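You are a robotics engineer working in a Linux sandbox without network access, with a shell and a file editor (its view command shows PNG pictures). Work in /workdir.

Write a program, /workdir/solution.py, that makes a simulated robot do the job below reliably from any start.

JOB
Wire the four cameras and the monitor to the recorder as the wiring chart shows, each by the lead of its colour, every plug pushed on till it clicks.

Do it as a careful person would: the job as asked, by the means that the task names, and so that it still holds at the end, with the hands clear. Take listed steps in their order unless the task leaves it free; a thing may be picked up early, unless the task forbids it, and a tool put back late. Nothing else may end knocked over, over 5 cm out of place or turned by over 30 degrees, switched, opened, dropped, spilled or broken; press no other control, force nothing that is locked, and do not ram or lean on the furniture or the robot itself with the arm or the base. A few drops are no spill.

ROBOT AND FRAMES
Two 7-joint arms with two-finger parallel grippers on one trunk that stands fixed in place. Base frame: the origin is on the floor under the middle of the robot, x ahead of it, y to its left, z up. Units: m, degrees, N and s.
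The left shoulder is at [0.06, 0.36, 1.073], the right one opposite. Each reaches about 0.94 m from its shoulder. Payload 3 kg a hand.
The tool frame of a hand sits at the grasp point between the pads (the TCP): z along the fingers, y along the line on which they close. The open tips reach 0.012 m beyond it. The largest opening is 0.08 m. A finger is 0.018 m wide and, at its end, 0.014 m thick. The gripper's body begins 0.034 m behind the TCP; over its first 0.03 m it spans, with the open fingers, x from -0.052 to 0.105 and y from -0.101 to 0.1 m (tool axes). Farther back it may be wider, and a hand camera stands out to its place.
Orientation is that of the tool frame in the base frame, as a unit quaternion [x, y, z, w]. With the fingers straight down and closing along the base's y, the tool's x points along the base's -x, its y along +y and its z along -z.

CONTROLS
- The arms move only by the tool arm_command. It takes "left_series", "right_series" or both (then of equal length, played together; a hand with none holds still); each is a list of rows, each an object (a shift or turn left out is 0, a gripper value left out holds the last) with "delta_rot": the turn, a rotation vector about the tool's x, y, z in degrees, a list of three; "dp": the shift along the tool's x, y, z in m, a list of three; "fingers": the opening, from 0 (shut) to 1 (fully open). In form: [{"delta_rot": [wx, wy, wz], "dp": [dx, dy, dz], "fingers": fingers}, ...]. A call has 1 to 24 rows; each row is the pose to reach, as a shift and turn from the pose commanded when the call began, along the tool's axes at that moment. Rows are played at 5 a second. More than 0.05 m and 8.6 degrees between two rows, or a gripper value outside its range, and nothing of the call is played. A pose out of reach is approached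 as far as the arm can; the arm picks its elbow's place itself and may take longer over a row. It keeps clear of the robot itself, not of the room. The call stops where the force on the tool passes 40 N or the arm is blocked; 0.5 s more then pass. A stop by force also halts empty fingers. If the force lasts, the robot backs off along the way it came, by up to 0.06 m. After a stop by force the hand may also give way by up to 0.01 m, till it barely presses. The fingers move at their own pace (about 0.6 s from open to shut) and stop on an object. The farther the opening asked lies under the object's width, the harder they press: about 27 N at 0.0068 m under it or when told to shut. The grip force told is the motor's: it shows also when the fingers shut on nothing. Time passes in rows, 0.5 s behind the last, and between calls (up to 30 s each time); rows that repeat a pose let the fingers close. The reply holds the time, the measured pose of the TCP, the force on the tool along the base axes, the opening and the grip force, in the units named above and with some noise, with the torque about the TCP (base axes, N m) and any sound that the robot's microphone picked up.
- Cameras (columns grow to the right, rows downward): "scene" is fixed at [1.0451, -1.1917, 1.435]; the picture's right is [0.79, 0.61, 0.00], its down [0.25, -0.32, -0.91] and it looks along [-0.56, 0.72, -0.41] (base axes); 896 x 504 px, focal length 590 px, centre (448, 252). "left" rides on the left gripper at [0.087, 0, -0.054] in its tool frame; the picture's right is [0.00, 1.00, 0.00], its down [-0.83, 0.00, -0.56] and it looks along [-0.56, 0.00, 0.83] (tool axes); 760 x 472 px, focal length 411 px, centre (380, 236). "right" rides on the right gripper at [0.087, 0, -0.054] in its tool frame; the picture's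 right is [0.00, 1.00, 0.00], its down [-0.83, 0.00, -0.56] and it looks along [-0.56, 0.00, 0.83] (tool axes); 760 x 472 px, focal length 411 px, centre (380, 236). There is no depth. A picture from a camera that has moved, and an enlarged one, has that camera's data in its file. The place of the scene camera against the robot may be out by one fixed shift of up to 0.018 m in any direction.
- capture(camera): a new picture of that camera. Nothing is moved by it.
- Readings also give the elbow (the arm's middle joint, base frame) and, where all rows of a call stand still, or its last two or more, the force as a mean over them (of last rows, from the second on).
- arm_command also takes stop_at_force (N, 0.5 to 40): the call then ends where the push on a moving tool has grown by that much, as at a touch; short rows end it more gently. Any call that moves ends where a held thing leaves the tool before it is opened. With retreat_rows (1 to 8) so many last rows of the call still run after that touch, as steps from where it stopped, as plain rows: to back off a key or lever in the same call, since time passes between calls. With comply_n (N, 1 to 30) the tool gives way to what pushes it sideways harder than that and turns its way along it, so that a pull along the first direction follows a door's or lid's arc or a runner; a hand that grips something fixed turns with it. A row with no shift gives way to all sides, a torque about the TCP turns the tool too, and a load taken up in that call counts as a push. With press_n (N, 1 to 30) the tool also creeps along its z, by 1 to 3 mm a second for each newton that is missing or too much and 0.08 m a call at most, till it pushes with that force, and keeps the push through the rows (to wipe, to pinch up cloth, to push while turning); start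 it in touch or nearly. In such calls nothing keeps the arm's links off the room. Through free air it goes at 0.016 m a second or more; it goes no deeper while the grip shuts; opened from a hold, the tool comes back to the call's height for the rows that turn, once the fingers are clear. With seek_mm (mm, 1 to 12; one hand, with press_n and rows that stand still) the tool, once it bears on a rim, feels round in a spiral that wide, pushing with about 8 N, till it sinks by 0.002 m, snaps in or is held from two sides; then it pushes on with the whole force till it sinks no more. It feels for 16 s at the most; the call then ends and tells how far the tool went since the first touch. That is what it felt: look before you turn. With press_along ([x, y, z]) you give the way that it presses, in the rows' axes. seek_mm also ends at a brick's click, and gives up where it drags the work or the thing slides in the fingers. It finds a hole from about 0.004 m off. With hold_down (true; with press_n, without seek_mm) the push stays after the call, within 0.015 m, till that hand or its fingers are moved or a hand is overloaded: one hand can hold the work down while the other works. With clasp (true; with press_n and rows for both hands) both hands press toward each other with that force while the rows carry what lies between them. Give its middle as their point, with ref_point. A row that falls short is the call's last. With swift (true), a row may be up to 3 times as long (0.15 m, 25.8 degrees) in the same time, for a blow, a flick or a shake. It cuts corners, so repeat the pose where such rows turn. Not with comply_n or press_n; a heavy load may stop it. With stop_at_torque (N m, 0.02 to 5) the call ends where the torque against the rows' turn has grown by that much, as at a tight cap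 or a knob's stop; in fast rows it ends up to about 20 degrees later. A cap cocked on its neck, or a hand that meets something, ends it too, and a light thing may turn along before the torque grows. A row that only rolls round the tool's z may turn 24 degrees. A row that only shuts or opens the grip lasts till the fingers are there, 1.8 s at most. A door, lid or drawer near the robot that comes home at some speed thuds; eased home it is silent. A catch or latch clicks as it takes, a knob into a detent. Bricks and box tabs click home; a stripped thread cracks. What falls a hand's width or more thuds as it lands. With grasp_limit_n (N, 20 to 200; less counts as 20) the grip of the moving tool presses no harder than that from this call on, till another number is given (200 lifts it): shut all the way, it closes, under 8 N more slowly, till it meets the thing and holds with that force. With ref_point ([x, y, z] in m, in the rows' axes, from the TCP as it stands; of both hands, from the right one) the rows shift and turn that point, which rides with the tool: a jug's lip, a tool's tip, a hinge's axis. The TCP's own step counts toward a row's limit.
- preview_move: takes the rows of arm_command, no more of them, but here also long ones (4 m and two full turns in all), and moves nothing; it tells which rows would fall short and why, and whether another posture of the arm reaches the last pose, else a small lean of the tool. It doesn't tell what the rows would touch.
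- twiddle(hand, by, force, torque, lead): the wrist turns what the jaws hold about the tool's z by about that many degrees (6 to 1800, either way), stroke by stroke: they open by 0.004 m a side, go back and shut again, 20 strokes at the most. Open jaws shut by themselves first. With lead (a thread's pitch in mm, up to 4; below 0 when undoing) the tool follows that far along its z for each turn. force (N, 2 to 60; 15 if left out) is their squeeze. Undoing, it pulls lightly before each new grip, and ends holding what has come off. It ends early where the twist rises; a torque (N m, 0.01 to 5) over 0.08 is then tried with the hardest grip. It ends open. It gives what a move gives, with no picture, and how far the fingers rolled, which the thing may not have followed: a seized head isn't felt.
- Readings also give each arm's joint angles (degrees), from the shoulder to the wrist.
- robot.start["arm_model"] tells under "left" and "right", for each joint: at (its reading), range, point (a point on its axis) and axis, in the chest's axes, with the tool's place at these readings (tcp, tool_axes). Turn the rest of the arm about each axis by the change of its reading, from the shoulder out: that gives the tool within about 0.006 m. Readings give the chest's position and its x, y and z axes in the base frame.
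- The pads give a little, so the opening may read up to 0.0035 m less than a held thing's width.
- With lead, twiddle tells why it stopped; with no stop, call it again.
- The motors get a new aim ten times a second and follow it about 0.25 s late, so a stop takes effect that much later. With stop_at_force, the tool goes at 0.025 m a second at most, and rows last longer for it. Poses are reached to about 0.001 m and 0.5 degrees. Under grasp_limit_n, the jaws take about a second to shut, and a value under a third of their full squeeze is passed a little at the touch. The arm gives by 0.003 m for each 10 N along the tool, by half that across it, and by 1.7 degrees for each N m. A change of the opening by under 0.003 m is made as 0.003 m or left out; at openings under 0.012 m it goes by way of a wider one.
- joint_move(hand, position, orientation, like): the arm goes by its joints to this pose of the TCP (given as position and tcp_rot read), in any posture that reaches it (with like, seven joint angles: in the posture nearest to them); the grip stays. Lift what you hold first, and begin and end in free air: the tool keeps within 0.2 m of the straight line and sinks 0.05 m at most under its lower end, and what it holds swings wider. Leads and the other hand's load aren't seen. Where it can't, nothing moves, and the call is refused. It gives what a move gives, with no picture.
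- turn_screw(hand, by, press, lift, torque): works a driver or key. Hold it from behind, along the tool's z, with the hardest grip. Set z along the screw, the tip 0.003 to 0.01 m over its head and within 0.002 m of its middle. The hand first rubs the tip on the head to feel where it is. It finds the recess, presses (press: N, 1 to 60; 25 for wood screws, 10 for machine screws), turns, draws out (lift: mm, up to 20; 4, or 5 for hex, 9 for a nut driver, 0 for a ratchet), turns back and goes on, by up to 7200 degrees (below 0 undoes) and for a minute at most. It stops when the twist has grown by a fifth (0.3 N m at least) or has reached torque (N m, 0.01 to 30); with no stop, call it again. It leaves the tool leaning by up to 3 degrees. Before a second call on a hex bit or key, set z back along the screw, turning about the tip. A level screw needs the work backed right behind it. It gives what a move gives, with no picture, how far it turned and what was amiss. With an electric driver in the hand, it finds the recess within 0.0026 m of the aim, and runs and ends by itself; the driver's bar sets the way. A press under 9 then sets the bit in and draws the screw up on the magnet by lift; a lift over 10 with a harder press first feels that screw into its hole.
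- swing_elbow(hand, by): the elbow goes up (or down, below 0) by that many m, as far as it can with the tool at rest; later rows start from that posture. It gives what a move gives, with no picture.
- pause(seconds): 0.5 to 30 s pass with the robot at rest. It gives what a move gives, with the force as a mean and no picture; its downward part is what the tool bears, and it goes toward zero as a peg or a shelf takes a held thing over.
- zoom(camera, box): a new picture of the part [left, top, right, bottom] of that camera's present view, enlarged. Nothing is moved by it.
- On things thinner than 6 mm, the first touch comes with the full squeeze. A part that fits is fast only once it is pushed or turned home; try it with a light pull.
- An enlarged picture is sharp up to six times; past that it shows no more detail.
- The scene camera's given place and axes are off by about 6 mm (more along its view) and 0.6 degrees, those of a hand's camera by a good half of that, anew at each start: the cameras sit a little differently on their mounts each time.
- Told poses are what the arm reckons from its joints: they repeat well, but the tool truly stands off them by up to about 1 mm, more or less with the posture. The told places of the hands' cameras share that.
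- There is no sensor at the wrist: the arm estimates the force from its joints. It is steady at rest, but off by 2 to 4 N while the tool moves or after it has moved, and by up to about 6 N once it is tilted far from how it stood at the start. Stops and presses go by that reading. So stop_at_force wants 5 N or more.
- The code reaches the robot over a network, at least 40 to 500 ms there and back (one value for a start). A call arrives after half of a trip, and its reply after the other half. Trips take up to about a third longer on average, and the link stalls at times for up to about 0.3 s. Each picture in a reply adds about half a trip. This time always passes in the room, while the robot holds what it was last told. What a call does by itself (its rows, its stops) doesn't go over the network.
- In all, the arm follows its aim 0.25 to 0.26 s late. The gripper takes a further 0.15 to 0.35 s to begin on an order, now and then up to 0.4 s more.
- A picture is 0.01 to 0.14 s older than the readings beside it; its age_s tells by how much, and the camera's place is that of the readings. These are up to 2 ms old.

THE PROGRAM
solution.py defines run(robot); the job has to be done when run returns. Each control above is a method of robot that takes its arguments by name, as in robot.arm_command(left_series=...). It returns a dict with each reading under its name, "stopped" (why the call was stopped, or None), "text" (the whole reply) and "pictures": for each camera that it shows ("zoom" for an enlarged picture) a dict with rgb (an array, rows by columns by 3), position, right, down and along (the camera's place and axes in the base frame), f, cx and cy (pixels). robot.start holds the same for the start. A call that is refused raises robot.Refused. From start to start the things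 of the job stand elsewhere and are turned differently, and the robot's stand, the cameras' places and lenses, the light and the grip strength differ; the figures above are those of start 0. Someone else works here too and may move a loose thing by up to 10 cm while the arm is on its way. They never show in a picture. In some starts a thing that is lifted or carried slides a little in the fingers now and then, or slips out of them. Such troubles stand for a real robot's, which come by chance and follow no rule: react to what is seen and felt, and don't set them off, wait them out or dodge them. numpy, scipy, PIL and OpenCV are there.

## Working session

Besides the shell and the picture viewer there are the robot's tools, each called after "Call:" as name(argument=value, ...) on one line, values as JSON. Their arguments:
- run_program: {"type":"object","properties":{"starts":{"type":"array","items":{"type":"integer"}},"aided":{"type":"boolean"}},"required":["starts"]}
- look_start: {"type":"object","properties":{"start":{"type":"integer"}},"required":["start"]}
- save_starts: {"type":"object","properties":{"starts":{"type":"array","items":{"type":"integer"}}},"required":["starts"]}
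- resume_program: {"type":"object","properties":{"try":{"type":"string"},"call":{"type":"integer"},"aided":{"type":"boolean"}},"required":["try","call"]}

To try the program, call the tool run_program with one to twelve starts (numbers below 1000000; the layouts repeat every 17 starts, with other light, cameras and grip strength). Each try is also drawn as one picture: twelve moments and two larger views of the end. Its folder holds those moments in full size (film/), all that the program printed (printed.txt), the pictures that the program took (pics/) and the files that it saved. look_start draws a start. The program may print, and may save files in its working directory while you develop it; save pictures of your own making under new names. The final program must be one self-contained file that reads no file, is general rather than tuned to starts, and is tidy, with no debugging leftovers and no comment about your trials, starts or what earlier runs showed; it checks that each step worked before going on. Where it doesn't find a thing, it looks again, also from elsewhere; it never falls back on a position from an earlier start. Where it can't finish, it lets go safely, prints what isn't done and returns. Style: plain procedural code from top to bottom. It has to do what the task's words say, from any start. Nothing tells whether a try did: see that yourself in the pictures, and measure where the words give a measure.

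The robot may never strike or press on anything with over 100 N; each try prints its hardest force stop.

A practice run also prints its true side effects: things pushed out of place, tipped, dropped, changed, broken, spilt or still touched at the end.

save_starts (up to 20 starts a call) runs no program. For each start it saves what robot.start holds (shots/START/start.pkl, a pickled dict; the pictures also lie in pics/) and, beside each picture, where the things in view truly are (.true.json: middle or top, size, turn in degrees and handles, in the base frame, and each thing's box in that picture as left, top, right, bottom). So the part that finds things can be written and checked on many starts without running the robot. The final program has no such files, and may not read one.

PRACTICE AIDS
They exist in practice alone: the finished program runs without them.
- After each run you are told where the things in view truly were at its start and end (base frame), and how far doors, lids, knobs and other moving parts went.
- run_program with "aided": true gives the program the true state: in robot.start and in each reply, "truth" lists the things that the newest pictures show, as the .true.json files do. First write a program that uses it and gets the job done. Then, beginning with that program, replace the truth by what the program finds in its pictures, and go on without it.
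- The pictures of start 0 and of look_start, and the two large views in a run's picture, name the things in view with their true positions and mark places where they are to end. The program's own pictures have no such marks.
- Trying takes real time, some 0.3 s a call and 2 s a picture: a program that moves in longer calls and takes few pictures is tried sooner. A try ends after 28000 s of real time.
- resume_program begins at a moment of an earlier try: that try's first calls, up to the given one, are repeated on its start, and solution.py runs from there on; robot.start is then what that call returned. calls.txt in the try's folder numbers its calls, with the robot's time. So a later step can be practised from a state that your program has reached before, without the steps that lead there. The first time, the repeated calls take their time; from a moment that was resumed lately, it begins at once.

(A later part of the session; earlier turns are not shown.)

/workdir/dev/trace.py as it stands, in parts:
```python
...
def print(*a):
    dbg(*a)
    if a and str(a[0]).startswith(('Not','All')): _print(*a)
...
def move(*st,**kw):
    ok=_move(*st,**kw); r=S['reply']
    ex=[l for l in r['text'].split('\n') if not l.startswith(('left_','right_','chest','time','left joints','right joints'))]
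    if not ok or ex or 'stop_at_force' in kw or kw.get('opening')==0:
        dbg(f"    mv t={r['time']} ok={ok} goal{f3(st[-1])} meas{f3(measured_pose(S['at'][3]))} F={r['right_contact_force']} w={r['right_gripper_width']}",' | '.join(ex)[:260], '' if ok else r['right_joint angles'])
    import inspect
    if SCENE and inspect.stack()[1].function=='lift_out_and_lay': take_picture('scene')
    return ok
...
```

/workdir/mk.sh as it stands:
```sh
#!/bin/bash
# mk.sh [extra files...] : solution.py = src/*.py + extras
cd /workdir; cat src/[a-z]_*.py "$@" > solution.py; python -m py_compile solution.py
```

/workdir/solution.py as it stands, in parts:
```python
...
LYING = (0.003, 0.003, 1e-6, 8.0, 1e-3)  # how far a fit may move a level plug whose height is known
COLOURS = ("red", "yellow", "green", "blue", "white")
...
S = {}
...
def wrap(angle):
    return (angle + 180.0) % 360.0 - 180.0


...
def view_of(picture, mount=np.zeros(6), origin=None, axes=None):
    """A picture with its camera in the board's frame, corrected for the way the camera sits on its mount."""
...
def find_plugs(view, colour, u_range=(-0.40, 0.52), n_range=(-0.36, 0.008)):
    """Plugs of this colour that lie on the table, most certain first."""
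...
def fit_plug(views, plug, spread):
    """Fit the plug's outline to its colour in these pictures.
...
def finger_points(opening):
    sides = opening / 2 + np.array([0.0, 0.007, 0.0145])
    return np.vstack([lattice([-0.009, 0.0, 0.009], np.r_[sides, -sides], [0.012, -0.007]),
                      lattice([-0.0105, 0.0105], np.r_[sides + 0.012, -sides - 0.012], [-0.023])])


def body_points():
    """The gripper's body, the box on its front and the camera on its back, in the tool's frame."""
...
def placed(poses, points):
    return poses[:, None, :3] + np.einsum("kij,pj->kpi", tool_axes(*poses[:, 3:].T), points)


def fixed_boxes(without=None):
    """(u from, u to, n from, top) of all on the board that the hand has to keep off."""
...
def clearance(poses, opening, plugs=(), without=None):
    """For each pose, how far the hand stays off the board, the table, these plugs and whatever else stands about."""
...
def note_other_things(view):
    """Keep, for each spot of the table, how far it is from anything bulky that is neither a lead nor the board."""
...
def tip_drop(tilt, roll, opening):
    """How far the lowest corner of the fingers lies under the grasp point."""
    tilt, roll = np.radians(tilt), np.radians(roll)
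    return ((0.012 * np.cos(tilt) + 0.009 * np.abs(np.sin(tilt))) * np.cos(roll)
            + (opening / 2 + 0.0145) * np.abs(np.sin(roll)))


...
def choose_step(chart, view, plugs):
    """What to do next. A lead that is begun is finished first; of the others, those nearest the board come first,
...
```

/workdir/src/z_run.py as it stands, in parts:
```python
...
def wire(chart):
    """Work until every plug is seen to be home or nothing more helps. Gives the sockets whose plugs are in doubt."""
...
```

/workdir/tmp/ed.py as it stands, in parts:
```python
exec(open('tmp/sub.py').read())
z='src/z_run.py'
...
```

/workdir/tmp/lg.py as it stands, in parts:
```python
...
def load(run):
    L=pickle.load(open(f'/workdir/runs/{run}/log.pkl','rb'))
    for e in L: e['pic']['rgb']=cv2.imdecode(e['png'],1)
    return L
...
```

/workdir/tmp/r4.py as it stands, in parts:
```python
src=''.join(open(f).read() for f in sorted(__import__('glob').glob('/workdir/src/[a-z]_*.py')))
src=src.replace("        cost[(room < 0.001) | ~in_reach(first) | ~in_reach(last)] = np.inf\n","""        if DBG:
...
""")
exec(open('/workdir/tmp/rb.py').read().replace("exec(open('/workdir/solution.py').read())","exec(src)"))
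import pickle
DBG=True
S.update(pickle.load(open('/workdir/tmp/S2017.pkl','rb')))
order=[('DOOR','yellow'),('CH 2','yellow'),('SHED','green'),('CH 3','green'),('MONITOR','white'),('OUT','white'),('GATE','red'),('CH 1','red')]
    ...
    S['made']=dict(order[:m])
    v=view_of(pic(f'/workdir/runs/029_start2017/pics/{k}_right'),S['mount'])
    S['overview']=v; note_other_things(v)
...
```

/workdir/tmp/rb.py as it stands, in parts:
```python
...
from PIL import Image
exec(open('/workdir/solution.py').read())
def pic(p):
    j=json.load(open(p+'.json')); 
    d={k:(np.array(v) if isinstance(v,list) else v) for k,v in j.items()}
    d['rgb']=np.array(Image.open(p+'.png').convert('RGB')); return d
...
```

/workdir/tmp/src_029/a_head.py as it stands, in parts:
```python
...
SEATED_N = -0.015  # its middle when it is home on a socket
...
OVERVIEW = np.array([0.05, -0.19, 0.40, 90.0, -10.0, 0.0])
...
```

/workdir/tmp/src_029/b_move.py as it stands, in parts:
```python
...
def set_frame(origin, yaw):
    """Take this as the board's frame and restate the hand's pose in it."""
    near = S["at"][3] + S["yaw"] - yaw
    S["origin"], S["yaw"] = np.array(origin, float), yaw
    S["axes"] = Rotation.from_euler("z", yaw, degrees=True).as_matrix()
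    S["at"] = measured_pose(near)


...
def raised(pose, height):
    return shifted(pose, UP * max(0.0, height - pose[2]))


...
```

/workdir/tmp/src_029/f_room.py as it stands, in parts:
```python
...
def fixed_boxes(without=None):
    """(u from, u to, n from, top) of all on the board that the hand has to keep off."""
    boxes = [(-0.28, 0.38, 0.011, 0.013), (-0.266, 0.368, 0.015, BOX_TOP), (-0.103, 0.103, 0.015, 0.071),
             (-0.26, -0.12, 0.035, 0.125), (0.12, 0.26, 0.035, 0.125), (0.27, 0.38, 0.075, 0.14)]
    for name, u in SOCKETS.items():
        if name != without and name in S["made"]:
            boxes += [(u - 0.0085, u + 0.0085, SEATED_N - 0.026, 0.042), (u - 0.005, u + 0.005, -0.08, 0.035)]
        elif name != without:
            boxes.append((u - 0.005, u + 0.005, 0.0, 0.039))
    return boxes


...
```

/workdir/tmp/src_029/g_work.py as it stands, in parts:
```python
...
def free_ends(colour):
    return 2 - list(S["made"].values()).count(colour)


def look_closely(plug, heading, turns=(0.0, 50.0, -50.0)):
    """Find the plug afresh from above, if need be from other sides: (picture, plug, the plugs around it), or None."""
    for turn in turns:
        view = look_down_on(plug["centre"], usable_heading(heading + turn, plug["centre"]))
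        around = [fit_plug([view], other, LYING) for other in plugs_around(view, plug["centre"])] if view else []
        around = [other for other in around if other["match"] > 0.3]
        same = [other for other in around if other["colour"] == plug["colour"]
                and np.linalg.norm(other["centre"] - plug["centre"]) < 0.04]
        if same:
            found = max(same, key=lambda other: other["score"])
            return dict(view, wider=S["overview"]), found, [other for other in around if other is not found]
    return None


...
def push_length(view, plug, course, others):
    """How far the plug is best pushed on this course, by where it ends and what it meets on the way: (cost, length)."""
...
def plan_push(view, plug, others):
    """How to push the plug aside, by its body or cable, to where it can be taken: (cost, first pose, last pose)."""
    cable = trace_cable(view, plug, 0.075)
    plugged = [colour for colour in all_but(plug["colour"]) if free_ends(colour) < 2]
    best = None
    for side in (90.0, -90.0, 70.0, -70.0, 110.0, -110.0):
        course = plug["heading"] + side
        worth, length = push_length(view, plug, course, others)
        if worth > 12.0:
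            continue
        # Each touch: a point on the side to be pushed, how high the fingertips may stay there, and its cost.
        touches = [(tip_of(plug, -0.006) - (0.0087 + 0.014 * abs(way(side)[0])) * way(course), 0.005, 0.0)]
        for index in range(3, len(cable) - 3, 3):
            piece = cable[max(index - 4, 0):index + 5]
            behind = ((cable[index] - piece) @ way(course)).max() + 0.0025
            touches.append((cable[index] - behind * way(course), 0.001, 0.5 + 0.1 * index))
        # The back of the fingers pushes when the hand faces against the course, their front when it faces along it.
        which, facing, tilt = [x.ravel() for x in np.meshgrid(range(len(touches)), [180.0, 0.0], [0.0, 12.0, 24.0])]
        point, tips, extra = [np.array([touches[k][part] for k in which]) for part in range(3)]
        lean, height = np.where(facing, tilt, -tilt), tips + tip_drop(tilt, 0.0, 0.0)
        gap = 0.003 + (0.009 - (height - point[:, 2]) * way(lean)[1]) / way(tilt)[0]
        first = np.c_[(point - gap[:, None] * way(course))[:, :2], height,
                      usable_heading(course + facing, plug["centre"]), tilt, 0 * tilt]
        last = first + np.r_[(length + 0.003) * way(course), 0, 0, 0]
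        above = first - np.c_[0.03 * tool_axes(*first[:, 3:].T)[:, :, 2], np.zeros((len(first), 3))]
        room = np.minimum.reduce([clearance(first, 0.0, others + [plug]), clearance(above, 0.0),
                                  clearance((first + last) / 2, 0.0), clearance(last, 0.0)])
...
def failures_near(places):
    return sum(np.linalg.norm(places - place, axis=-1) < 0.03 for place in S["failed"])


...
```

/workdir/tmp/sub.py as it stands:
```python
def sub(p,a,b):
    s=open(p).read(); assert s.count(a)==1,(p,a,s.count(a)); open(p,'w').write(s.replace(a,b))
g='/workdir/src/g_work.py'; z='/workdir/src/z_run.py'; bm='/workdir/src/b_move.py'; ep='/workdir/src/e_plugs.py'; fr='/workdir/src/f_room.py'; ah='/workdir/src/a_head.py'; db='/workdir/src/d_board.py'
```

```bash
cd /workdir && cat > tmp/r5.py <<'EOF'
src=''.join(open(f).read() for f in sorted(__import__('glob').glob('/workdir/src/[a-z]_*.py')))
exec(open('/workdir/tmp/rb.py').read().replace("exec(open('/workdir/solution.py').read())","exec(src)"))
import pickle
S.update(pickle.load(open('/workdir/tmp/S2017.pkl','rb')))
order=[('DOOR','yellow'),('CH 2','yellow'),('SHED','green'),('CH 3','green'),('MONITOR','white'),('OUT','white'),('GATE','red'),('CH 1','red')]
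S['made']=dict(order[:8])
for hd in (90,94):
  for n0 in (-0.004,-0.012,-0.02,-0.03):
    for tilt in (0,6,9,12,15,18,24,30):
        pose=np.array([[-0.154,n0,0.001+tip_drop(tilt,0,0),hd,tilt,0]])
        f=finger_points(0.0); pts=np.vstack([f,body_points()])
        u,n,h=np.moveaxis(placed(pose,pts),-1,0)
        out=[]
        for b in fixed_boxes():
            u0,u1,nn,top=b
            g=np.sqrt((np.maximum([np.maximum(u0-u,u-u1),nn-n,h-top],0.0)**2).sum(0))[0]
            out.append((g.min(),b,pts[g.argmin()]))
        out.sort(key=lambda x:x[0])
        print(hd,n0,tilt,[(round(o[0],4),np.round(o[1],3).tolist(),np.round(o[2],3).tolist()) for o in out[:1]])
EOF
python tmp/r5.py
```

```text
90 -0.004 0 [(np.float64(0.0), [-0.266, 0.368, 0.015, 0.067], [-0.02, -0.101, -0.034])]
90 -0.004 6 [(np.float64(0.0), [-0.266, 0.368, 0.015, 0.067], [-0.052, -0.017, -0.044])]
90 -0.004 9 [(np.float64(0.0), [-0.266, 0.368, 0.015, 0.067], [-0.052, -0.017, -0.044])]
90 -0.004 12 [(np.float64(0.0), [-0.266, 0.368, 0.015, 0.067], [-0.035, -0.017, -0.044])]
90 -0.004 15 [(np.float64(0.0), [-0.266, 0.368, 0.015, 0.067], [-0.035, -0.017, -0.044])]
90 -0.004 18 [(np.float64(0.0), [-0.239, -0.222, -0.041, 0.042], [0.02, 0.079, -0.034])]
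90 -0.004 24 [(np.float64(0.0), [-0.239, -0.222, -0.041, 0.042], [0.02, 0.079, -0.034])]
90 -0.004 30 [(np.float64(0.0), [-0.239, -0.222, -0.041, 0.042], [0.02, 0.079, -0.034])]
90 -0.012 0 [(np.float64(0.0), [-0.266, 0.368, 0.015, 0.067], [-0.052, -0.017, -0.044])]
90 -0.012 6 [(np.float64(0.0), [-0.266, 0.368, 0.015, 0.067], [-0.052, -0.017, -0.044])]
90 -0.012 9 [(np.float64(0.0), [-0.266, 0.368, 0.015, 0.067], [-0.052, -0.017, -0.044])]
90 -0.012 12 [(np.float64(0.0007), [-0.155, -0.145, 0.0, 0.039], [-0.009, 0.0, 0.012])]
90 -0.012 15 [(np.float64(0.0002), [-0.155, -0.145, 0.0, 0.039], [-0.009, 0.0, 0.012])]
90 -0.012 18 [(np.float64(0.0), [-0.155, -0.145, 0.0, 0.039], [-0.009, 0.0, 0.012])]
90 -0.012 24 [(np.float64(0.0), [-0.155, -0.145, 0.0, 0.039], [-0.009, 0.0, 0.012])]
90 -0.012 30 [(np.float64(0.0), [-0.155, -0.145, 0.0, 0.039], [-0.009, 0.0, 0.012])]
90 -0.02 0 [(np.float64(0.0), [-0.266, 0.368, 0.015, 0.067], [-0.052, -0.017, -0.044])]
90 -0.02 6 [(np.float64(0.0), [-0.266, 0.368, 0.015, 0.067], [-0.052, -0.017, -0.044])]
90 -0.02 9 [(np.float64(0.0), [-0.266, 0.368, 0.015, 0.067], [-0.052, -0.017, -0.044])]
90 -0.02 12 [(np.float64(0.0015), [-0.266, 0.368, 0.015, 0.067], [-0.052, -0.017, -0.044])]
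90 -0.02 15 [(np.float64(0.0039), [-0.266, 0.368, 0.015, 0.067], [-0.052, -0.017, -0.044])]
90 -0.02 18 [(np.float64(0.0055), [-0.239, -0.222, -0.041, 0.042], [0.0, 0.079, -0.034])]
90 -0.02 24 [(np.float64(0.0035), [-0.235, -0.225, -0.08, 0.035], [0.02, 0.079, -0.034])]
90 -0.02 30 [(np.float64(0.0003), [-0.235, -0.225, -0.08, 0.035], [0.02, 0.079, -0.034])]
90 -0.03 0 [(np.float64(0.0), [-0.266, 0.368, 0.015, 0.067], [-0.052, -0.017, -0.044])]
90 -0.03 6 [(np.float64(0.0), [-0.266, 0.368, 0.015, 0.067], [-0.052, -0.017, -0.044])]
90 -0.03 9 [(np.float64(0.0005), [-0.266, 0.368, 0.015, 0.067], [-0.052, -0.017, -0.044])]
90 -0.03 12 [(np.float64(0.0036), [-0.266, 0.368, 0.015, 0.067], [-0.052, -0.017, -0.044])]
90 -0.03 15 [(np.float64(0.0058), [-0.239, -0.222, -0.041, 0.042], [0.0, 0.079, -0.034])]
90 -0.03 18 [(np.float64(0.0055), [-0.239, -0.222, -0.041, 0.042], [0.0, 0.079, -0.034])]
90 -0.03 24 [(np.float64(0.0035), [-0.235, -0.225, -0.08, 0.035], [0.02, 0.079, -0.034])]
90 -0.03 30 [(np.float64(0.0003), [-0.235, -0.225, -0.08, 0.035], [0.02, 0.079, -0.034])]
94 -0.004 0 [(np.float64(0.0), [-0.266, 0.368, 0.015, 0.067], [-0.02, -0.101, -0.034])]
94 -0.004 6 [(np.float64(0.0), [-0.266, 0.368, 0.015, 0.067], [-0.02, -0.101, -0.034])]
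94 -0.004 9 [(np.float64(0.0), [-0.266, 0.368, 0.015, 0.067], [-0.02, -0.101, -0.034])]
94 -0.004 12 [(np.float64(0.0), [-0.266, 0.368, 0.015, 0.067], [-0.02, -0.101, -0.034])]
94 -0.004 15 [(np.float64(0.0), [-0.266, 0.368, 0.015, 0.067], [-0.035, -0.017, -0.044])]
94 -0.004 18 [(np.float64(0.0), [-0.239, -0.222, -0.041, 0.042], [0.02, 0.079, -0.034])]
94 -0.004 24 [(np.float64(0.0), [-0.155, -0.145, 0.0, 0.039], [-0.009, 0.0, 0.012])]
94 -0.004 30 [(np.float64(0.0), [-0.155, -0.145, 0.0, 0.039], [-0.009, 0.0, 0.012])]
94 -0.012 0 [(np.float64(0.0), [-0.266, 0.368, 0.015, 0.067], [-0.052, -0.017, -0.044])]
94 -0.012 6 [(np.float64(0.0), [-0.266, 0.368, 0.015, 0.067], [-0.052, -0.017, -0.044])]
94 -0.012 9 [(np.float64(0.0), [-0.266, 0.368, 0.015, 0.067], [-0.052, -0.017, -0.044])]
94 -0.012 12 [(np.float64(0.0002), [-0.155, -0.145, 0.0, 0.039], [-0.009, -0.007, 0.012])]
94 -0.012 15 [(np.float64(0.0), [-0.155, -0.145, 0.0, 0.039], [-0.009, -0.007, 0.012])]
94 -0.012 18 [(np.float64(0.0), [-0.155, -0.145, 0.0, 0.039], [-0.009, 0.0, 0.012])]
94 -0.012 24 [(np.float64(0.0), [-0.155, -0.145, 0.0, 0.039], [-0.009, 0.0, 0.012])]
94 -0.012 30 [(np.float64(0.0), [-0.155, -0.145, 0.0, 0.039], [-0.009, 0.0, 0.012])]
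94 -0.02 0 [(np.float64(0.0), [-0.266, 0.368, 0.015, 0.067], [-0.052, -0.017, -0.044])]
94 -0.02 6 [(np.float64(0.0), [-0.266, 0.368, 0.015, 0.067], [-0.052, -0.017, -0.044])]
94 -0.02 9 [(np.float64(0.0), [-0.266, 0.368, 0.015, 0.067], [-0.052, -0.017, -0.044])]
94 -0.02 12 [(np.float64(0.0015), [-0.266, 0.368, 0.015, 0.067], [-0.052, -0.017, -0.044])]
94 -0.02 15 [(np.float64(0.0017), [-0.082, -0.066, -0.041, 0.042], [0.02, -0.079, -0.034])]
94 -0.02 18 [(np.float64(0.003), [-0.082, -0.066, -0.041, 0.042], [0.02, -0.079, -0.034])]
94 -0.02 24 [(np.float64(0.0035), [-0.079, -0.069, -0.08, 0.035], [0.02, -0.079, -0.034])]
94 -0.02 30 [(np.float64(0.0003), [-0.079, -0.069, -0.08, 0.035], [0.02, -0.079, -0.034])]
94 -0.03 0 [(np.float64(0.0), [-0.266, 0.368, 0.015, 0.067], [-0.052, -0.017, -0.044])]
94 -0.03 6 [(np.float64(0.0), [-0.266, 0.368, 0.015, 0.067], [-0.052, -0.017, -0.044])]
94 -0.03 9 [(np.float64(0.0), [-0.266, 0.368, 0.015, 0.067], [-0.052, -0.017, -0.044])]
94 -0.03 12 [(np.float64(0.0026), [-0.266, 0.368, 0.015, 0.067], [-0.052, -0.017, -0.044])]
94 -0.03 15 [(np.float64(0.0058), [-0.082, -0.066, -0.041, 0.042], [0.0, -0.079, -0.034])]
94 -0.03 18 [(np.float64(0.0055), [-0.082, -0.066, -0.041, 0.042], [0.0, -0.079, -0.034])]
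94 -0.03 24 [(np.float64(0.0035), [-0.079, -0.069, -0.08, 0.035], [0.02, -0.079, -0.034])]
94 -0.03 30 [(np.float64(0.0003), [-0.079, -0.069, -0.08, 0.035], [0.02, -0.079, -0.034])]
```

```bash
cd /workdir && mkdir -p tmp/src_escape && cp src/*.py tmp/src_escape/ && diff -rq src tmp/src_029; cp tmp/src_029/z_run.py src/z_run.py && diff -rq src tmp/src_029; sed -n '/^def steps_for_plug/,/^def plugs_not_home/p' src/z_run.py; cat dev/base.py | head -40; cat dev/log.py | head -60
```

```text
Files src/z_run.py and tmp/src_029/z_run.py differ
def steps_for_plug(chart, view, plug, others, tilts):
    """The ways to go on with this loose plug, each with its cost."""
    colour, steps = plug["colour"], []
    sockets = [name for name in chart[colour] if name not in S["made"]]
    twin = next((other for other in others if other["colour"] == colour), None)
    free = twin is not None and lies_free(view, plug, twin)
    for socket, twin_socket in zip(sockets, sockets[::-1]):
        plan = plan_grasp(plug["view"], plug, tilts[socket], others)
        if plan:
            step = {"do": "take", "socket": socket, "heading": plan[1][3], "cost": plan[0], "laying": None,
                    "limit": max(plan[0], 3.0) + 6.0 + 4.0 * failures_near(plug["centre"])}
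            steps.append(step)
            if socket != twin_socket:
                cost, poses = plan_laying(view, colour, socket, twin_socket, others)
                drawing = plan_drawing(view, plug, twin, socket, twin_socket, others) if free else np.inf
                step["laying"] = poses if cost + 4.0 < drawing else None
                step["cost"] += 0.3 * min(cost + 4.0, drawing) + 0.002 * abs(poses[0][3] - step["heading"])
    if all(step["cost"] > 4.0 for step in steps):
        plan = plan_push(plug["view"], plug, others)
        if plan:
            steps.append({"do": "push", "socket": None, "heading": plan[1][3], "cost": 2.0 + len(sockets) + plan[0]})
    return steps


def choose_step(chart, view, plugs):
    """What to do next. A lead that is begun is finished first; of the others, those nearest the board come first,
    since a wired lead loops over what lies there."""
    steps, tilts = [], {socket: grasp_tilts(socket) for socket in SOCKETS if socket not in S["made"]}
    for plug in plugs:
        nearest = max(other["centre"][1] for other in plugs if other["colour"] == plug["colour"])
        rank = (-15.0 if free_ends(plug["colour"]) == 1 else -100.0 * nearest) + 3.0 * failures_near(plug["centre"])
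        for step in steps_for_plug(chart, view, plug, [other for other in plugs if other is not plug], tilts):
            steps.append(dict(step, plug=plug, colour=plug["colour"], place=plug["centre"], cost=rank + step["cost"]))
    for socket, colour in S["made"].items():
        if free_ends(colour) == 1:
            twin_socket = next(name for name in chart[colour] if name != socket)
            steps.append({"do": "unplug", "socket": socket, "colour": colour, "place": seat_of(socket),
                          "laying": plan_laying(view, colour, socket, twin_socket, plugs)[1],
                          "cost": -6.0 + 4.0 * failures_near(seat_of(socket))})
    return min(steps, key=lambda step: step["cost"], default=None)


def do_step(step, view, plugs):
    held = None
    if step["do"] == "push":
        push_aside(step["plug"], step["heading"])
    elif step["do"] == "take":
        held = grasp(step["plug"], step["socket"], step["heading"], step["limit"])
    else:
        held = take_off(step["socket"])
    if held is not None:
        laid = step["laying"] is None or lift_out_and_lay(step["laying"])
        if not (laid and push_on(step["colour"], step["socket"], held)):
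            put_down(view, step["colour"], held, plugs)
    if step["do"] != "take" or step["socket"] not in S["made"]:
        S["failed"].append(step["place"])


def plugs_not_home():
import numpy as np, time, pickle, cv2
from scipy.spatial.transform import Rotation as Rot
U=np.array([1,-1,0])/2**.5; N=np.array([1,1,0])/2**.5; Z=np.array([0,0,1.])
S={}
def pose_of(r, hand):
    return np.array(r[hand+'_position']), Rot.from_quat(r[hand+'_tcp_rot']).as_matrix()
def tool(yaw,tilt=0,roll=0):
    R=Rot.from_euler('z',yaw,degrees=True)*Rot.from_euler('x',roll,degrees=True)*Rot.from_euler('y',-tilt,degrees=True)*Rot.from_quat([0,1,0,0])
    return R.as_matrix()
def init(robot):
    S['robot']=robot; S['r']=robot.start; S['log']=[]
    for h in ('left','right'): S[h]=pose_of(robot.start,h)
def brief(h,r,tag=''):
    p,R=pose_of(r,h); pc,Rc=S[h]
    print(f"{tag} t={r['time']} {h} unz={np.round([p@U,p@N,p[2]],4)} err={np.round((p-pc)*1000,1)} {np.round(Rot.from_matrix(R@Rc.T).as_rotvec(degrees=True),2)} F={r[h+'_contact_force']} T={r[h+'_torque']} w={r[h+'_gripper_width']} g={r[h+'_grip_force']} stop={r['stopped']}")
    ex=[l for l in r['text'].split('\n') if not l.startswith(('left_','right_','chest','time','left joints','right joints'))]
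    if ex: print('    ',ex)
def go(h,p,R=None,step=0.04,deg=8.0,fingers=None,hold=0,tag='',**kw):
    p0,R0=S[h]; p=np.array(p,float)
    if R is None: R=R0
    dp=R0.T@(p-p0); rv=Rot.from_matrix(R0.T@R).as_rotvec(degrees=True)
    n=int(max(1,np.ceil(np.linalg.norm(dp)/step),np.ceil(np.linalg.norm(rv)/deg)))
    n=min(n,24-hold)
    rows=[dict(dp=(dp*min(k,n)/n).tolist(),delta_rot=(rv*min(k,n)/n).tolist()) for k in range(1,n+1+hold)]
    if fingers is not None:
        for x in rows: x['fingers']=fingers
    r=S['robot'].arm_command(**{h+'_series':rows},**kw); S['r']=r
    S[h]=(p,R); brief(h,r,tag)
    if r['stopped'] or 'press_n' in kw: S[h]=pose_of(r,h)
    return r
def grip(h,w,**kw):
    return go(h,*S[h],fingers=w/0.08,tag='grip',**kw)
def cap(c,box=None,tag=''):
    x=S['robot'].capture(camera=c) if box is None else S['robot'].zoom(camera=c,box=box)
    pic=list(x['pictures'].values())[0]
    S['log'].append(dict(cam=c,tag=tag,pic=pic,r={k:v for k,v in S['r'].items() if k not in('pictures',)},truth=x.get('truth')))
    return pic
def B(u,n,z): return u*U+n*N+z*Z
def proj(c,P):
    d=np.asarray(P)-c['position']; z=d@c['along']; return np.stack([c['cx']+c['f']*(d@c['right'])/z,c['cy']+c['f']*(d@c['down'])/z],-1)

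# ---- dev logging
import pickle, time
LOG=[]
_take=take_picture
def take_picture(camera="right", box=None):
    reply = S["robot"].capture(camera=camera) if box is None else S["robot"].zoom(camera=camera, box=box)
    pic=next(iter(reply["pictures"].values()))
    import inspect
    tag='/'.join(f.function for f in inspect.stack()[1:5] if f.function not in('look',))
    LOG.append(dict(pic={k:v for k,v in pic.items()},tag=tag,at=S.get('at'),mount=S.get('mount'),origin=S.get('origin'),axes=S.get('axes'),truth=reply.get('truth'),camera=camera,box=box,made=dict(S.get('made',{})),extra=S.get('extra'),t=S['reply']['time']))
    S['truth']=reply.get('truth')
    return pic
def dump():
    for e in LOG:
        if 'rgb' in e['pic']: e['png']=cv2.imencode('.png',e['pic']['rgb'])[1]; e['pic']={k:v for k,v in e['pic'].items() if k!='rgb'}
    pickle.dump(LOG,open('log.pkl','wb'))
_adj=adjust_frame
def adjust_frame(s,g):
    m=_adj(s,g); print('adjust',[len(h) for _,h in s],np.round(np.median(m),2),np.round(m.max(),2),np.round(S['mount'][:3]*1000,1),np.round(np.degrees(S['mount'][3:]),2),np.round(S['origin'],4),round(S['yaw'],2)); return m
_gb=guess_board
def guess_board(p):
    g=_gb(p); print('guess',[(round(float(s),2),np.round(o,3).tolist(),float(y)) for s,o,y in g[:2]]); return g
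def tb(P): return S['axes'].T@(np.array(P)-S['origin'])
def truth_plugs():
    out=[]
    T=S['truth'] or []
    for t in T:
        if t['name'].endswith('patch plug'):
            c=t['name'].split()[0]; ld=[x for x in T if x['name']==c+' patch lead']
            P=tb(t['centre']); a=None
            if ld:
                e=min([tb(x) for x in ld[0]['corners']],key=lambda x:np.linalg.norm(x-P)); a=np.degrees(np.arctan2((P-e)[1],(P-e)[0]))
            out.append((c,P,a,t.get('tilt')))
    return out
```

```bash
cd /workdir && python - <<'EOF'
exec(open('tmp/sub.py').read())
sub('src/g_work.py','''    for side in (90.0, -90.0, 70.0, -70.0, 110.0, -110.0):
        course = plug["heading"] + side
        worth, length = push_length(view, plug, course, others)
        if worth > 12.0:
            continue
''','''    for side in (90.0, -90.0, 70.0, -70.0, 110.0, -110.0, wrap(-90.0 - plug["heading"])):
        course = plug["heading"] + side
        worth, length = push_length(view, plug, course, others)
        if worth > 12.0 or abs(abs(side) - 90.0) > 20.0:
            continue
''')
sub('src/g_work.py','''        which, facing, tilt = [x.ravel() for x in np.meshgrid(range(len(touches)), [180.0, 0.0], [0.0, 12.0, 24.0])]
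''','''        which, facing, tilt = [x.ravel() for x in np.meshgrid(range(len(touches)), [180, 0], [0, 12, 15, 18, 24])]
''')
EOF
cat > tmp/r6.py <<'EOF'
src=''.join(open(f).read() for f in sorted(__import__('glob').glob('/workdir/src/[a-z]_*.py')))
exec(open('/workdir/tmp/rb.py').read().replace("exec(open('/workdir/solution.py').read())","exec(src)"))
import pickle,time
S.update(pickle.load(open('/workdir/tmp/S2017.pkl','rb')))
chart={'red':('GATE','CH 1'),'yellow':('DOOR','CH 2'),'green':('SHED','CH 3'),'blue':('YARD','CH 4'),'white':('MONITOR','OUT')}
order=[('DOOR','yellow'),('CH 2','yellow'),('SHED','green'),('CH 3','green'),('MONITOR','white'),('OUT','white'),('GATE','red'),('CH 1','red')]
for k,m in (('030',0),('097',2),('149',4),('193',6),('236',8)):
    S['made']=dict(order[:m])
    v=view_of(pic(f'/workdir/runs/029_start2017/pics/{k}_right'),S['mount'])
    S['overview']=v; note_other_things(v)
    plugs=[dict(fit_plug([v],p,LYING),view=v) for c in COLOURS for p in find_plugs(v,c)[:free_ends(c)]]
    for p in plugs:
        if p['colour']=='blue':
            oth=[o for o in plugs if o is not p]
            pl=plan_push(v,p,oth)
            print(k,np.round(p['centre'],3), pl and (round(pl[0],1),np.round(pl[1],3).tolist(),np.round(pl[2],3).tolist(),clearance(pl[1][None],0.0).round(4)))
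    t=time.time(); st=choose_step(chart,v,plugs); print(round(time.time()-t,1),'  =>',st and (st['do'],st['colour'],st['socket'],round(st['cost'],1)))
EOF
python tmp/r6.py
```

```text
030 [ 0.215 -0.015  0.008] (np.float64(12.2), [0.177, -0.006, 0.016, 90.0, 24.0, 0.0], [0.177, -0.089, 0.016, 90.0, 24.0, 0.0], array([0.004]))
030 [-0.204 -0.03   0.008] (np.float64(9.1), [-0.198, -0.012, 0.019, 89.456, 15.0, 0.0], [-0.199, -0.1, 0.019, 89.456, 15.0, 0.0], array([0.0057]))
2.4   => ('take', 'yellow', 'DOOR', np.float64(5.5))
097 [-0.204 -0.03   0.008] (np.float64(17.3), [-0.118, -0.02, 0.016, 90.0, 24.0, 0.0], [-0.118, -0.103, 0.016, 90.0, 24.0, 0.0], array([0.0035]))
097 [ 0.215 -0.016  0.008] (np.float64(6.1), [0.177, -0.006, 0.016, 90.0, 24.0, 0.0], [0.177, -0.114, 0.016, 90.0, 24.0, 0.0], array([0.0038]))
1.9   => ('take', 'green', 'SHED', np.float64(11.6))
149 [-0.203 -0.029  0.008] (np.float64(8.7), [-0.13, -0.012, 0.015, 90.0, 12.0, 0.0], [-0.13, -0.08, 0.015, 90.0, 12.0, 0.0], array([0.0012]))
149 [ 0.216 -0.015  0.008] None
1.6   => ('push', 'blue', None, np.float64(14.2))
193 [-0.204 -0.029  0.008] (np.float64(9.1), [-0.13, -0.014, 0.016, 90.0, 24.0, 0.0], [-0.13, -0.082, 0.016, 90.0, 24.0, 0.0], array([0.0013]))
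193 [ 0.215 -0.015  0.008] (np.float64(16.7), [0.129, -0.01, 0.016, 90.0, 24.0, 0.0], [0.129, -0.118, 0.016, 90.0, 24.0, 0.0], array([0.001]))
1.3   => ('push', 'blue', None, np.float64(14.6))
236 [-0.204 -0.029  0.008] (np.float64(10.8), [-0.13, -0.014, 0.016, 90.0, 24.0, 0.0], [-0.13, -0.082, 0.016, 90.0, 24.0, 0.0], array([0.0013]))
236 [ 0.215 -0.015  0.008] None
1.0   => ('push', 'blue', None, np.float64(16.3))
```

```bash
cd /workdir && python - <<'EOF'
exec(open('tmp/sub.py').read())
sub('src/f_room.py','''            boxes += [(u - 0.0085, u + 0.0085, SEATED_N - 0.026, 0.042), (u - 0.005, u + 0.005, -0.08, 0.035)]
''','''            boxes += [(u - 0.0085, u + 0.0085, SEATED_N - 0.018, 0.042), (u - 0.005, u + 0.005, -0.044, 0.038),
                      (u - 0.005, u + 0.005, -0.08, 0.035)]
''')
sub('src/z_run.py','''    since a wired lead loops over what lies there."""''','''    since a wired lead loops over what lies there and its plugs shut in what lies under the sockets."""''')
sub('src/z_run.py','''        rank = (-15.0 if free_ends(plug["colour"]) == 1 else -100.0 * nearest) + 3.0 * failures_near(plug["centre"])
''','''        rank = -15.0 if free_ends(plug["colour"]) == 1 else -100.0 * nearest - 5.0 * (nearest > -0.04)
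        rank += 3.0 * failures_near(plug["centre"])
''')
EOF
python tmp/r6.py; cat tmp/rb.py; ls runs | awk -F_ '{print $1}' | uniq -c | tail -15; ls runs/026*/ | head -20; nproc
```

```text
030 [ 0.215 -0.015  0.008] (np.float64(12.2), [0.177, -0.006, 0.016, 90.0, 24.0, 0.0], [0.177, -0.089, 0.016, 90.0, 24.0, 0.0], array([0.004]))
030 [-0.204 -0.03   0.008] (np.float64(9.1), [-0.198, -0.012, 0.019, 89.456, 15.0, 0.0], [-0.199, -0.1, 0.019, 89.456, 15.0, 0.0], array([0.0057]))
2.9   => ('take', 'yellow', 'DOOR', np.float64(0.5))
097 [-0.204 -0.03   0.008] (np.float64(17.3), [-0.118, -0.02, 0.016, 90.0, 24.0, 0.0], [-0.118, -0.103, 0.016, 90.0, 24.0, 0.0], array([0.0035]))
097 [ 0.215 -0.016  0.008] (np.float64(6.1), [0.177, -0.006, 0.016, 90.0, 24.0, 0.0], [0.177, -0.114, 0.016, 90.0, 24.0, 0.0], array([0.0038]))
2.1   => ('push', 'blue', None, np.float64(6.7))
149 [-0.203 -0.029  0.008] (np.float64(6.5), [-0.142, -0.013, 0.015, 94.109, 18.0, 0.0], [-0.137, -0.086, 0.015, 94.109, 18.0, 0.0], array([0.001]))
149 [ 0.216 -0.015  0.008] (np.float64(7.8), [0.178, -0.005, 0.015, 90.0, 18.0, 0.0], [0.178, -0.128, 0.015, 90.0, 18.0, 0.0], array([0.001]))
1.5   => ('push', 'blue', None, np.float64(7.0))
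193 [-0.204 -0.029  0.008] (np.float64(7.4), [-0.119, -0.012, 0.015, 94.37, 18.0, 0.0], [-0.114, -0.085, 0.015, 94.37, 18.0, 0.0], array([0.002]))
193 [ 0.215 -0.015  0.008] (np.float64(9.1), [0.177, -0.005, 0.015, 90.0, 18.0, 0.0], [0.177, -0.113, 0.015, 90.0, 18.0, 0.0], array([0.0011]))
1.1   => ('push', 'blue', None, np.float64(7.9))
236 [-0.204 -0.029  0.008] (np.float64(9.4), [-0.119, -0.012, 0.015, 94.187, 18.0, 0.0], [-0.114, -0.085, 0.015, 94.187, 18.0, 0.0], array([0.0023]))
236 [ 0.215 -0.015  0.008] None
0.8   => ('push', 'blue', None, np.float64(9.9))
# replay board fit from run pics: rb.py RUN
import sys,json,glob,numpy as np,cv2
from PIL import Image
exec(open('/workdir/solution.py').read())
def pic(p):
    j=json.load(open(p+'.json')); 
    d={k:(np.array(v) if isinstance(v,list) else v) for k,v in j.items()}
    d['rgb']=np.array(Image.open(p+'.png').convert('RGB')); return d
def replay(run, verbose=True):
    d=f'/workdir/runs/{run}/pics/'
    files=sorted(f[:-4] for f in glob.glob(d+'*_right.png'))[1:]
    P=[pic(f) for f in files[:9]]
    score,origin,yaw=guess_board([('right',P[0])])[0]
    if verbose: print('guess',score,origin,yaw)
    S.clear(); S.update(reply={'right_position':[0,0,0],'right_tcp_rot':[0,1,0,0]})
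    S['mount']=np.zeros(6); set_frame(origin,yaw)
    sightings=[]
    for picture in P[1:]:
        first=not sightings
        holes=find_pin_holes(view_of(picture,S['mount']),list(SOCKETS)[2:7] if first else SOCKETS,*((0.013,0.009) if first else (0.009,0.003)))
        sightings.append((picture,holes)); m=adjust_frame(sightings,np.r_[origin,yaw])
        if verbose: print(list(holes),np.round(S['origin'],4),round(S['yaw'],2),np.round(np.median(m),2), np.round(S['mount'],4))
    s2=[(p,find_pin_holes(view_of(p,S['mount']),SOCKETS,0.0005,0.001)) for p,_ in sightings]
    m=adjust_frame(s2,np.r_[origin,yaw])
    print(run,len(m),np.round(np.median(m),2),np.round(S['origin'],4),round(S['yaw'],2),[len(h) for _,h in s2])
    return P,sightings,s2
      6 014
      6 015
      6 016
      8 017
      8 018
      8 020
     12 021
     12 026
      1 027
      9 028
      8 029
      1 030
      1 031
      1 032
      1 033
runs/026_start132/:
calls.txt
dbg.txt
film
film.png
log.pkl
pics
printed.txt
solution.py

runs/026_start515/:
calls.txt
dbg.txt
film
film.png
log.pkl
pics
printed.txt
solution.py

2
```

```bash
cd /workdir && sed -n '145,152p;232,240p' runs/029_start2017/calls.txt | cut -c1-150; python - <<'EOF'
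import pickle,numpy as np
S=pickle.load(open('/workdir/tmp/S2017.pkl','rb')); print({k:(v.tolist() if hasattr(v,'tolist') else v) for k,v in S.items()})
EOF
tail -30 dev/log.py; tail -25 dev/trace.py; cat runs/029_start2017/printed.txt
```

```text
145 325.5 s arm_command
146 325.7 s capture
147 327.3 s arm_command
148 328.4 s arm_command
149 329.9 s arm_command
150 331.2 s arm_command
151 332.5 s arm_command
152 332.6 s capture
{'at': [-0.4338038210566456, -0.5329895219557018, -0.7404685487045203, 45.200401026284126, -0.0, 0.0], 'yaw': -45.200401026284126, 'made': {}, 'failed': [], 'pops': 0, 'reply': {'right_position': [0, 0, 0], 'right_tcp_rot': [0, 1, 0, 0]}, 'mount': [0.002110408801528058, 0.001407818994983451, -4.720255180778561e-05, 0.0011287878808101247, -0.00428812193317919, 0.00813441573340537], 'origin': [0.6838672545578891, 0.06774336736071722, 0.7404685487045204], 'axes': [[0.7046292434982263, 0.7095756684153687, 0.0], [-0.7095756684153687, 0.7046292434982263, -0.0], [-0.0, 0.0, 0.9999999999999999]]}
def take_picture(camera="right", box=None):
    reply = S["robot"].capture(camera=camera) if box is None else S["robot"].zoom(camera=camera, box=box)
    pic=next(iter(reply["pictures"].values()))
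    import inspect
    tag='/'.join(f.function for f in inspect.stack()[1:5] if f.function not in('look',))
    LOG.append(dict(pic={k:v for k,v in pic.items()},tag=tag,at=S.get('at'),mount=S.get('mount'),origin=S.get('origin'),axes=S.get('axes'),truth=reply.get('truth'),camera=camera,box=box,made=dict(S.get('made',{})),extra=S.get('extra'),t=S['reply']['time']))
    S['truth']=reply.get('truth')
    return pic
def dump():
    for e in LOG:
        if 'rgb' in e['pic']: e['png']=cv2.imencode('.png',e['pic']['rgb'])[1]; e['pic']={k:v for k,v in e['pic'].items() if k!='rgb'}
    pickle.dump(LOG,open('log.pkl','wb'))
_adj=adjust_frame
def adjust_frame(s,g):
    m=_adj(s,g); print('adjust',[len(h) for _,h in s],np.round(np.median(m),2),np.round(m.max(),2),np.round(S['mount'][:3]*1000,1),np.round(np.degrees(S['mount'][3:]),2),np.round(S['origin'],4),round(S['yaw'],2)); return m
_gb=guess_board
def guess_board(p):
    g=_gb(p); print('guess',[(round(float(s),2),np.round(o,3).tolist(),float(y)) for s,o,y in g[:2]]); return g
def tb(P): return S['axes'].T@(np.array(P)-S['origin'])
def truth_plugs():
    out=[]
    T=S['truth'] or []
    for t in T:
        if t['name'].endswith('patch plug'):
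            c=t['name'].split()[0]; ld=[x for x in T if x['name']==c+' patch lead']
            P=tb(t['centre']); a=None
            if ld:
                e=min([tb(x) for x in ld[0]['corners']],key=lambda x:np.linalg.norm(x-P)); a=np.degrees(np.arctan2((P-e)[1],(P-e)[0]))
            out.append((c,P,a,t.get('tilt')))
    return out
import inspect
_pg=plan_grasp
def plan_grasp(v,p,t,o):
    r=_pg(v,p,t,o)
    if inspect.stack()[1].function=='grasp': dbg('    plan',r and f"{r[0]:.1f} {f3(r[1])} turn {wrap(r[1][3]-p['heading']):.0f} open {r[2]:.3f}")
    return r
_pp=plan_push
def plan_push(v,p,o):
    r=_pp(v,p,o)
    if inspect.stack()[1].function=='push_aside': dbg('    push plan',r and f"{r[0]:.1f} {f3(r[1])} -> {f3(r[2])}")
    return r
def min(*a,**k):
    if 'default' in k: S['steps']=a[0]
    return builtins.min(*a,**k)
_fit=fit_plug
def fit_plug(v,p,s):
    r=_fit(v,p,s); S['lastfit']=r
    if len(v)>1: dbg('    fit2',fp(r))
    LOG[-1].setdefault('fits',[]).append(({k:x for k,x in p.items() if k!='view'},{k:x for k,x in r.items() if k!='view'},s))
    return r
_run=run
def run(robot):
    try: _run(robot)
    except Exception: dbg(traceback.format_exc()); _print(traceback.format_exc()[-600:])
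    dump()
Chart: GATE to CH 1 by red; DOOR to CH 2 by yellow; SHED to CH 3 by green; YARD to CH 4 by blue; MONITOR to OUT by white
Not done: no plug is home on YARD, CH 4.
```

```bash
cd /workdir && cat > dev/resume.py <<'EOF'

def _run(robot):
    chart={'red':('GATE','CH 1'),'yellow':('DOOR','CH 2'),'green':('SHED','CH 3'),'blue':('YARD','CH 4'),'white':('MONITOR','OUT')}
    order=[('DOOR','yellow'),('CH 2','yellow'),('SHED','green'),('CH 3','green'),('MONITOR','white'),('OUT','white'),('GATE','red'),('CH 1','red')]
    S.update(robot=robot, reply=robot.start, at=np.array([0,0,0,90.0,0,0]), yaw=-45.2004, made=dict(order[:MADE]), failed=[], pops=0)
    S['mount']=np.array([0.002110408801528058, 0.001407818994983451, -4.720255180778561e-05, 0.0011287878808101247, -0.00428812193317919, 0.00813441573340537])
    set_frame([0.6838672545578891, 0.06774336736071722, 0.7404685487045204], -45.2004)
    loose = wire(chart)
    move(raised(S["at"], 0.12), OVERVIEW)
    print(loose, sorted(S['made']))
MADE=8
EOF
./mk.sh dev/log.py dev/trace.py dev/resume.py; ls runs/029_start2017/pics | tr '\n' ' ' | sed 's/[0-9]*_[a-z]*.json //g'; echo; tail -12 runs/029_start2017/calls.txt; cat runs/029_start2017/pics/236_right.json | head -30
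```

```text
000_left.png 000_right.png 000_scene.png 004_right.png 008_right.png 010_right.png 012_right.png 015_right.png 017_right.png 019_right.png 022_right.png 024_right.png 027_right.png 030_right.png 033_right.png 035_right.png 042_right.png 056_right.png 066_right.png 069_right.png 071_right.png 078_right.png 081_right.png 088_right.png 097_right.png 100_right.png 102_right.png 108_right.png 118_right.png 127_right.png 130_right.png 132_right.png 138_right.png 141_right.png 149_right.png 151_right.png 153_right.png 160_right.png 162_right.png 171_right.png 173_right.png 176_right.png 182_right.png 184_right.png 193_right.png 195_right.png 197_right.png 204_right.png 206_right.png 214_right.png 216_right.png 218_right.png 225_right.png 227_right.png 236_right.png 239_right.png 242_right.png 245_right.png 248_right.png 251_right.png 254_right.png 256_right.png 259_right.png 261_right.png 
214 465.5 s arm_command
215 465.7 s capture
216 469.9 s arm_command
217 471.2 s arm_command
218 471.4 s capture
219 478.9 s arm_command
220 479.1 s capture
221 481.7 s arm_command
222 481.9 s capture
223 484.8 s arm_command
224 485.0 s capture
225 488.2 s arm_command
{"position": [0.5303, -0.1554, 1.2078], "right": [-0.7048, 0.7094, 0.0023], "down": [0.6474, 0.6418, 0.4111], "along": [0.2901, 0.2912, -0.9116], "f": 410.6, "cx": 380.0, "cy": 236.0, "age_s": 0.019}
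```

```bash
cd /workdir && grep capture runs/029_start2017/calls.txt | tail -11 | head -3; grep -B3 -A1 -n "$(grep capture runs/029_start2017/calls.txt | tail -10 | head -1)" runs/029_start2017/calls.txt; grep -n "capture\|zoom" runs/029_start2017/calls.txt | wc -l;  ls runs/029_start2017/pics/*.png | wc -l; ls runs | tail -5
```

```text
193 415.5 s capture
201 437.3 s capture
204 442.6 s capture
198-198 433.3 s arm_command
199-199 434.4 s arm_command
200-200 437.1 s arm_command
201:201 437.3 s capture
202-202 441.2 s arm_command
61
64
029_start2017
030_start2012
031_start2012
032_start2012
033_start2012
```

Call:
resume_program(try="029_start2017", call=200)

```text
start 2017: the program ran to its end; ended at 611 s after 84 calls; force stops 0; side effects: none; picture: runs/034_start2017/film.png
truly, at the start (base frame, m): yellow patch lead middle [0.711, -0.074, 0.744]; yellow patch plug middle [0.6, 0.099, 0.748], turned 52.0 degrees; yellow patch plug middle [0.798, -0.263, 0.748], turned 9.0 degrees; blue patch lead middle [0.672, 0.048, 0.743]; blue patch plug middle [0.519, 0.191, 0.748], turned 15.0 degrees; blue patch plug middle [0.825, -0.096, 0.748], turned 28.0 degrees; red patch lead middle [0.532, -0.138, 0.743]; red patch plug middle [0.385, 0.012, 0.748], turned 35.0 degrees; red patch plug middle [0.678, -0.289, 0.748], turned 35.0 degrees; green patch lead middle [0.663, -0.021, 0.743]; green patch plug middle [0.515, 0.128, 0.748], turned 30.0 degrees; green patch plug middle [0.811, -0.169, 0.748], turned 38.0 degrees; white patch lead middle [0.575, -0.08, 0.743]; white patch plug middle [0.43, 0.071, 0.748], turned 37.0 degrees; white patch plug middle [0.722, -0.231, 0.748], turned 37.0 degrees; wiring chart middle [0.959,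 0.207, 0.873], turned -46.0 degrees
truly, at the end (base frame, m): yellow patch lead middle [0.506, 0.079, 0.754]; yellow patch plug middle [0.647, 0.084, 0.775], turned 136.0 degrees; yellow patch plug middle [0.51, 0.221, 0.773], turned -144.0 degrees; blue patch lead middle [0.557, 0.028, 0.759]; blue patch plug middle [0.567, 0.164, 0.774], turned 137.0 degrees; blue patch plug middle [0.699, 0.032, 0.775], turned -36.0 degrees; red patch lead middle [0.63, -0.038, 0.761]; red patch plug middle [0.621, 0.11, 0.776], turned -174.0 degrees; red patch plug middle [0.779, -0.048, 0.774], turned 15.0 degrees; green patch lead middle [0.686, -0.094, 0.752]; green patch plug middle [0.673, 0.058, 0.773], turned -40.0 degrees; green patch plug middle [0.835, -0.105, 0.771], turned 159.0 degrees; white patch lead middle [0.748, -0.15, 0.755]; white patch plug middle [0.726, 0.006, 0.774], turned 110.0 degrees; white patch plug middle [0.901, -0.17, 0.773], turned 145.0 degrees
```

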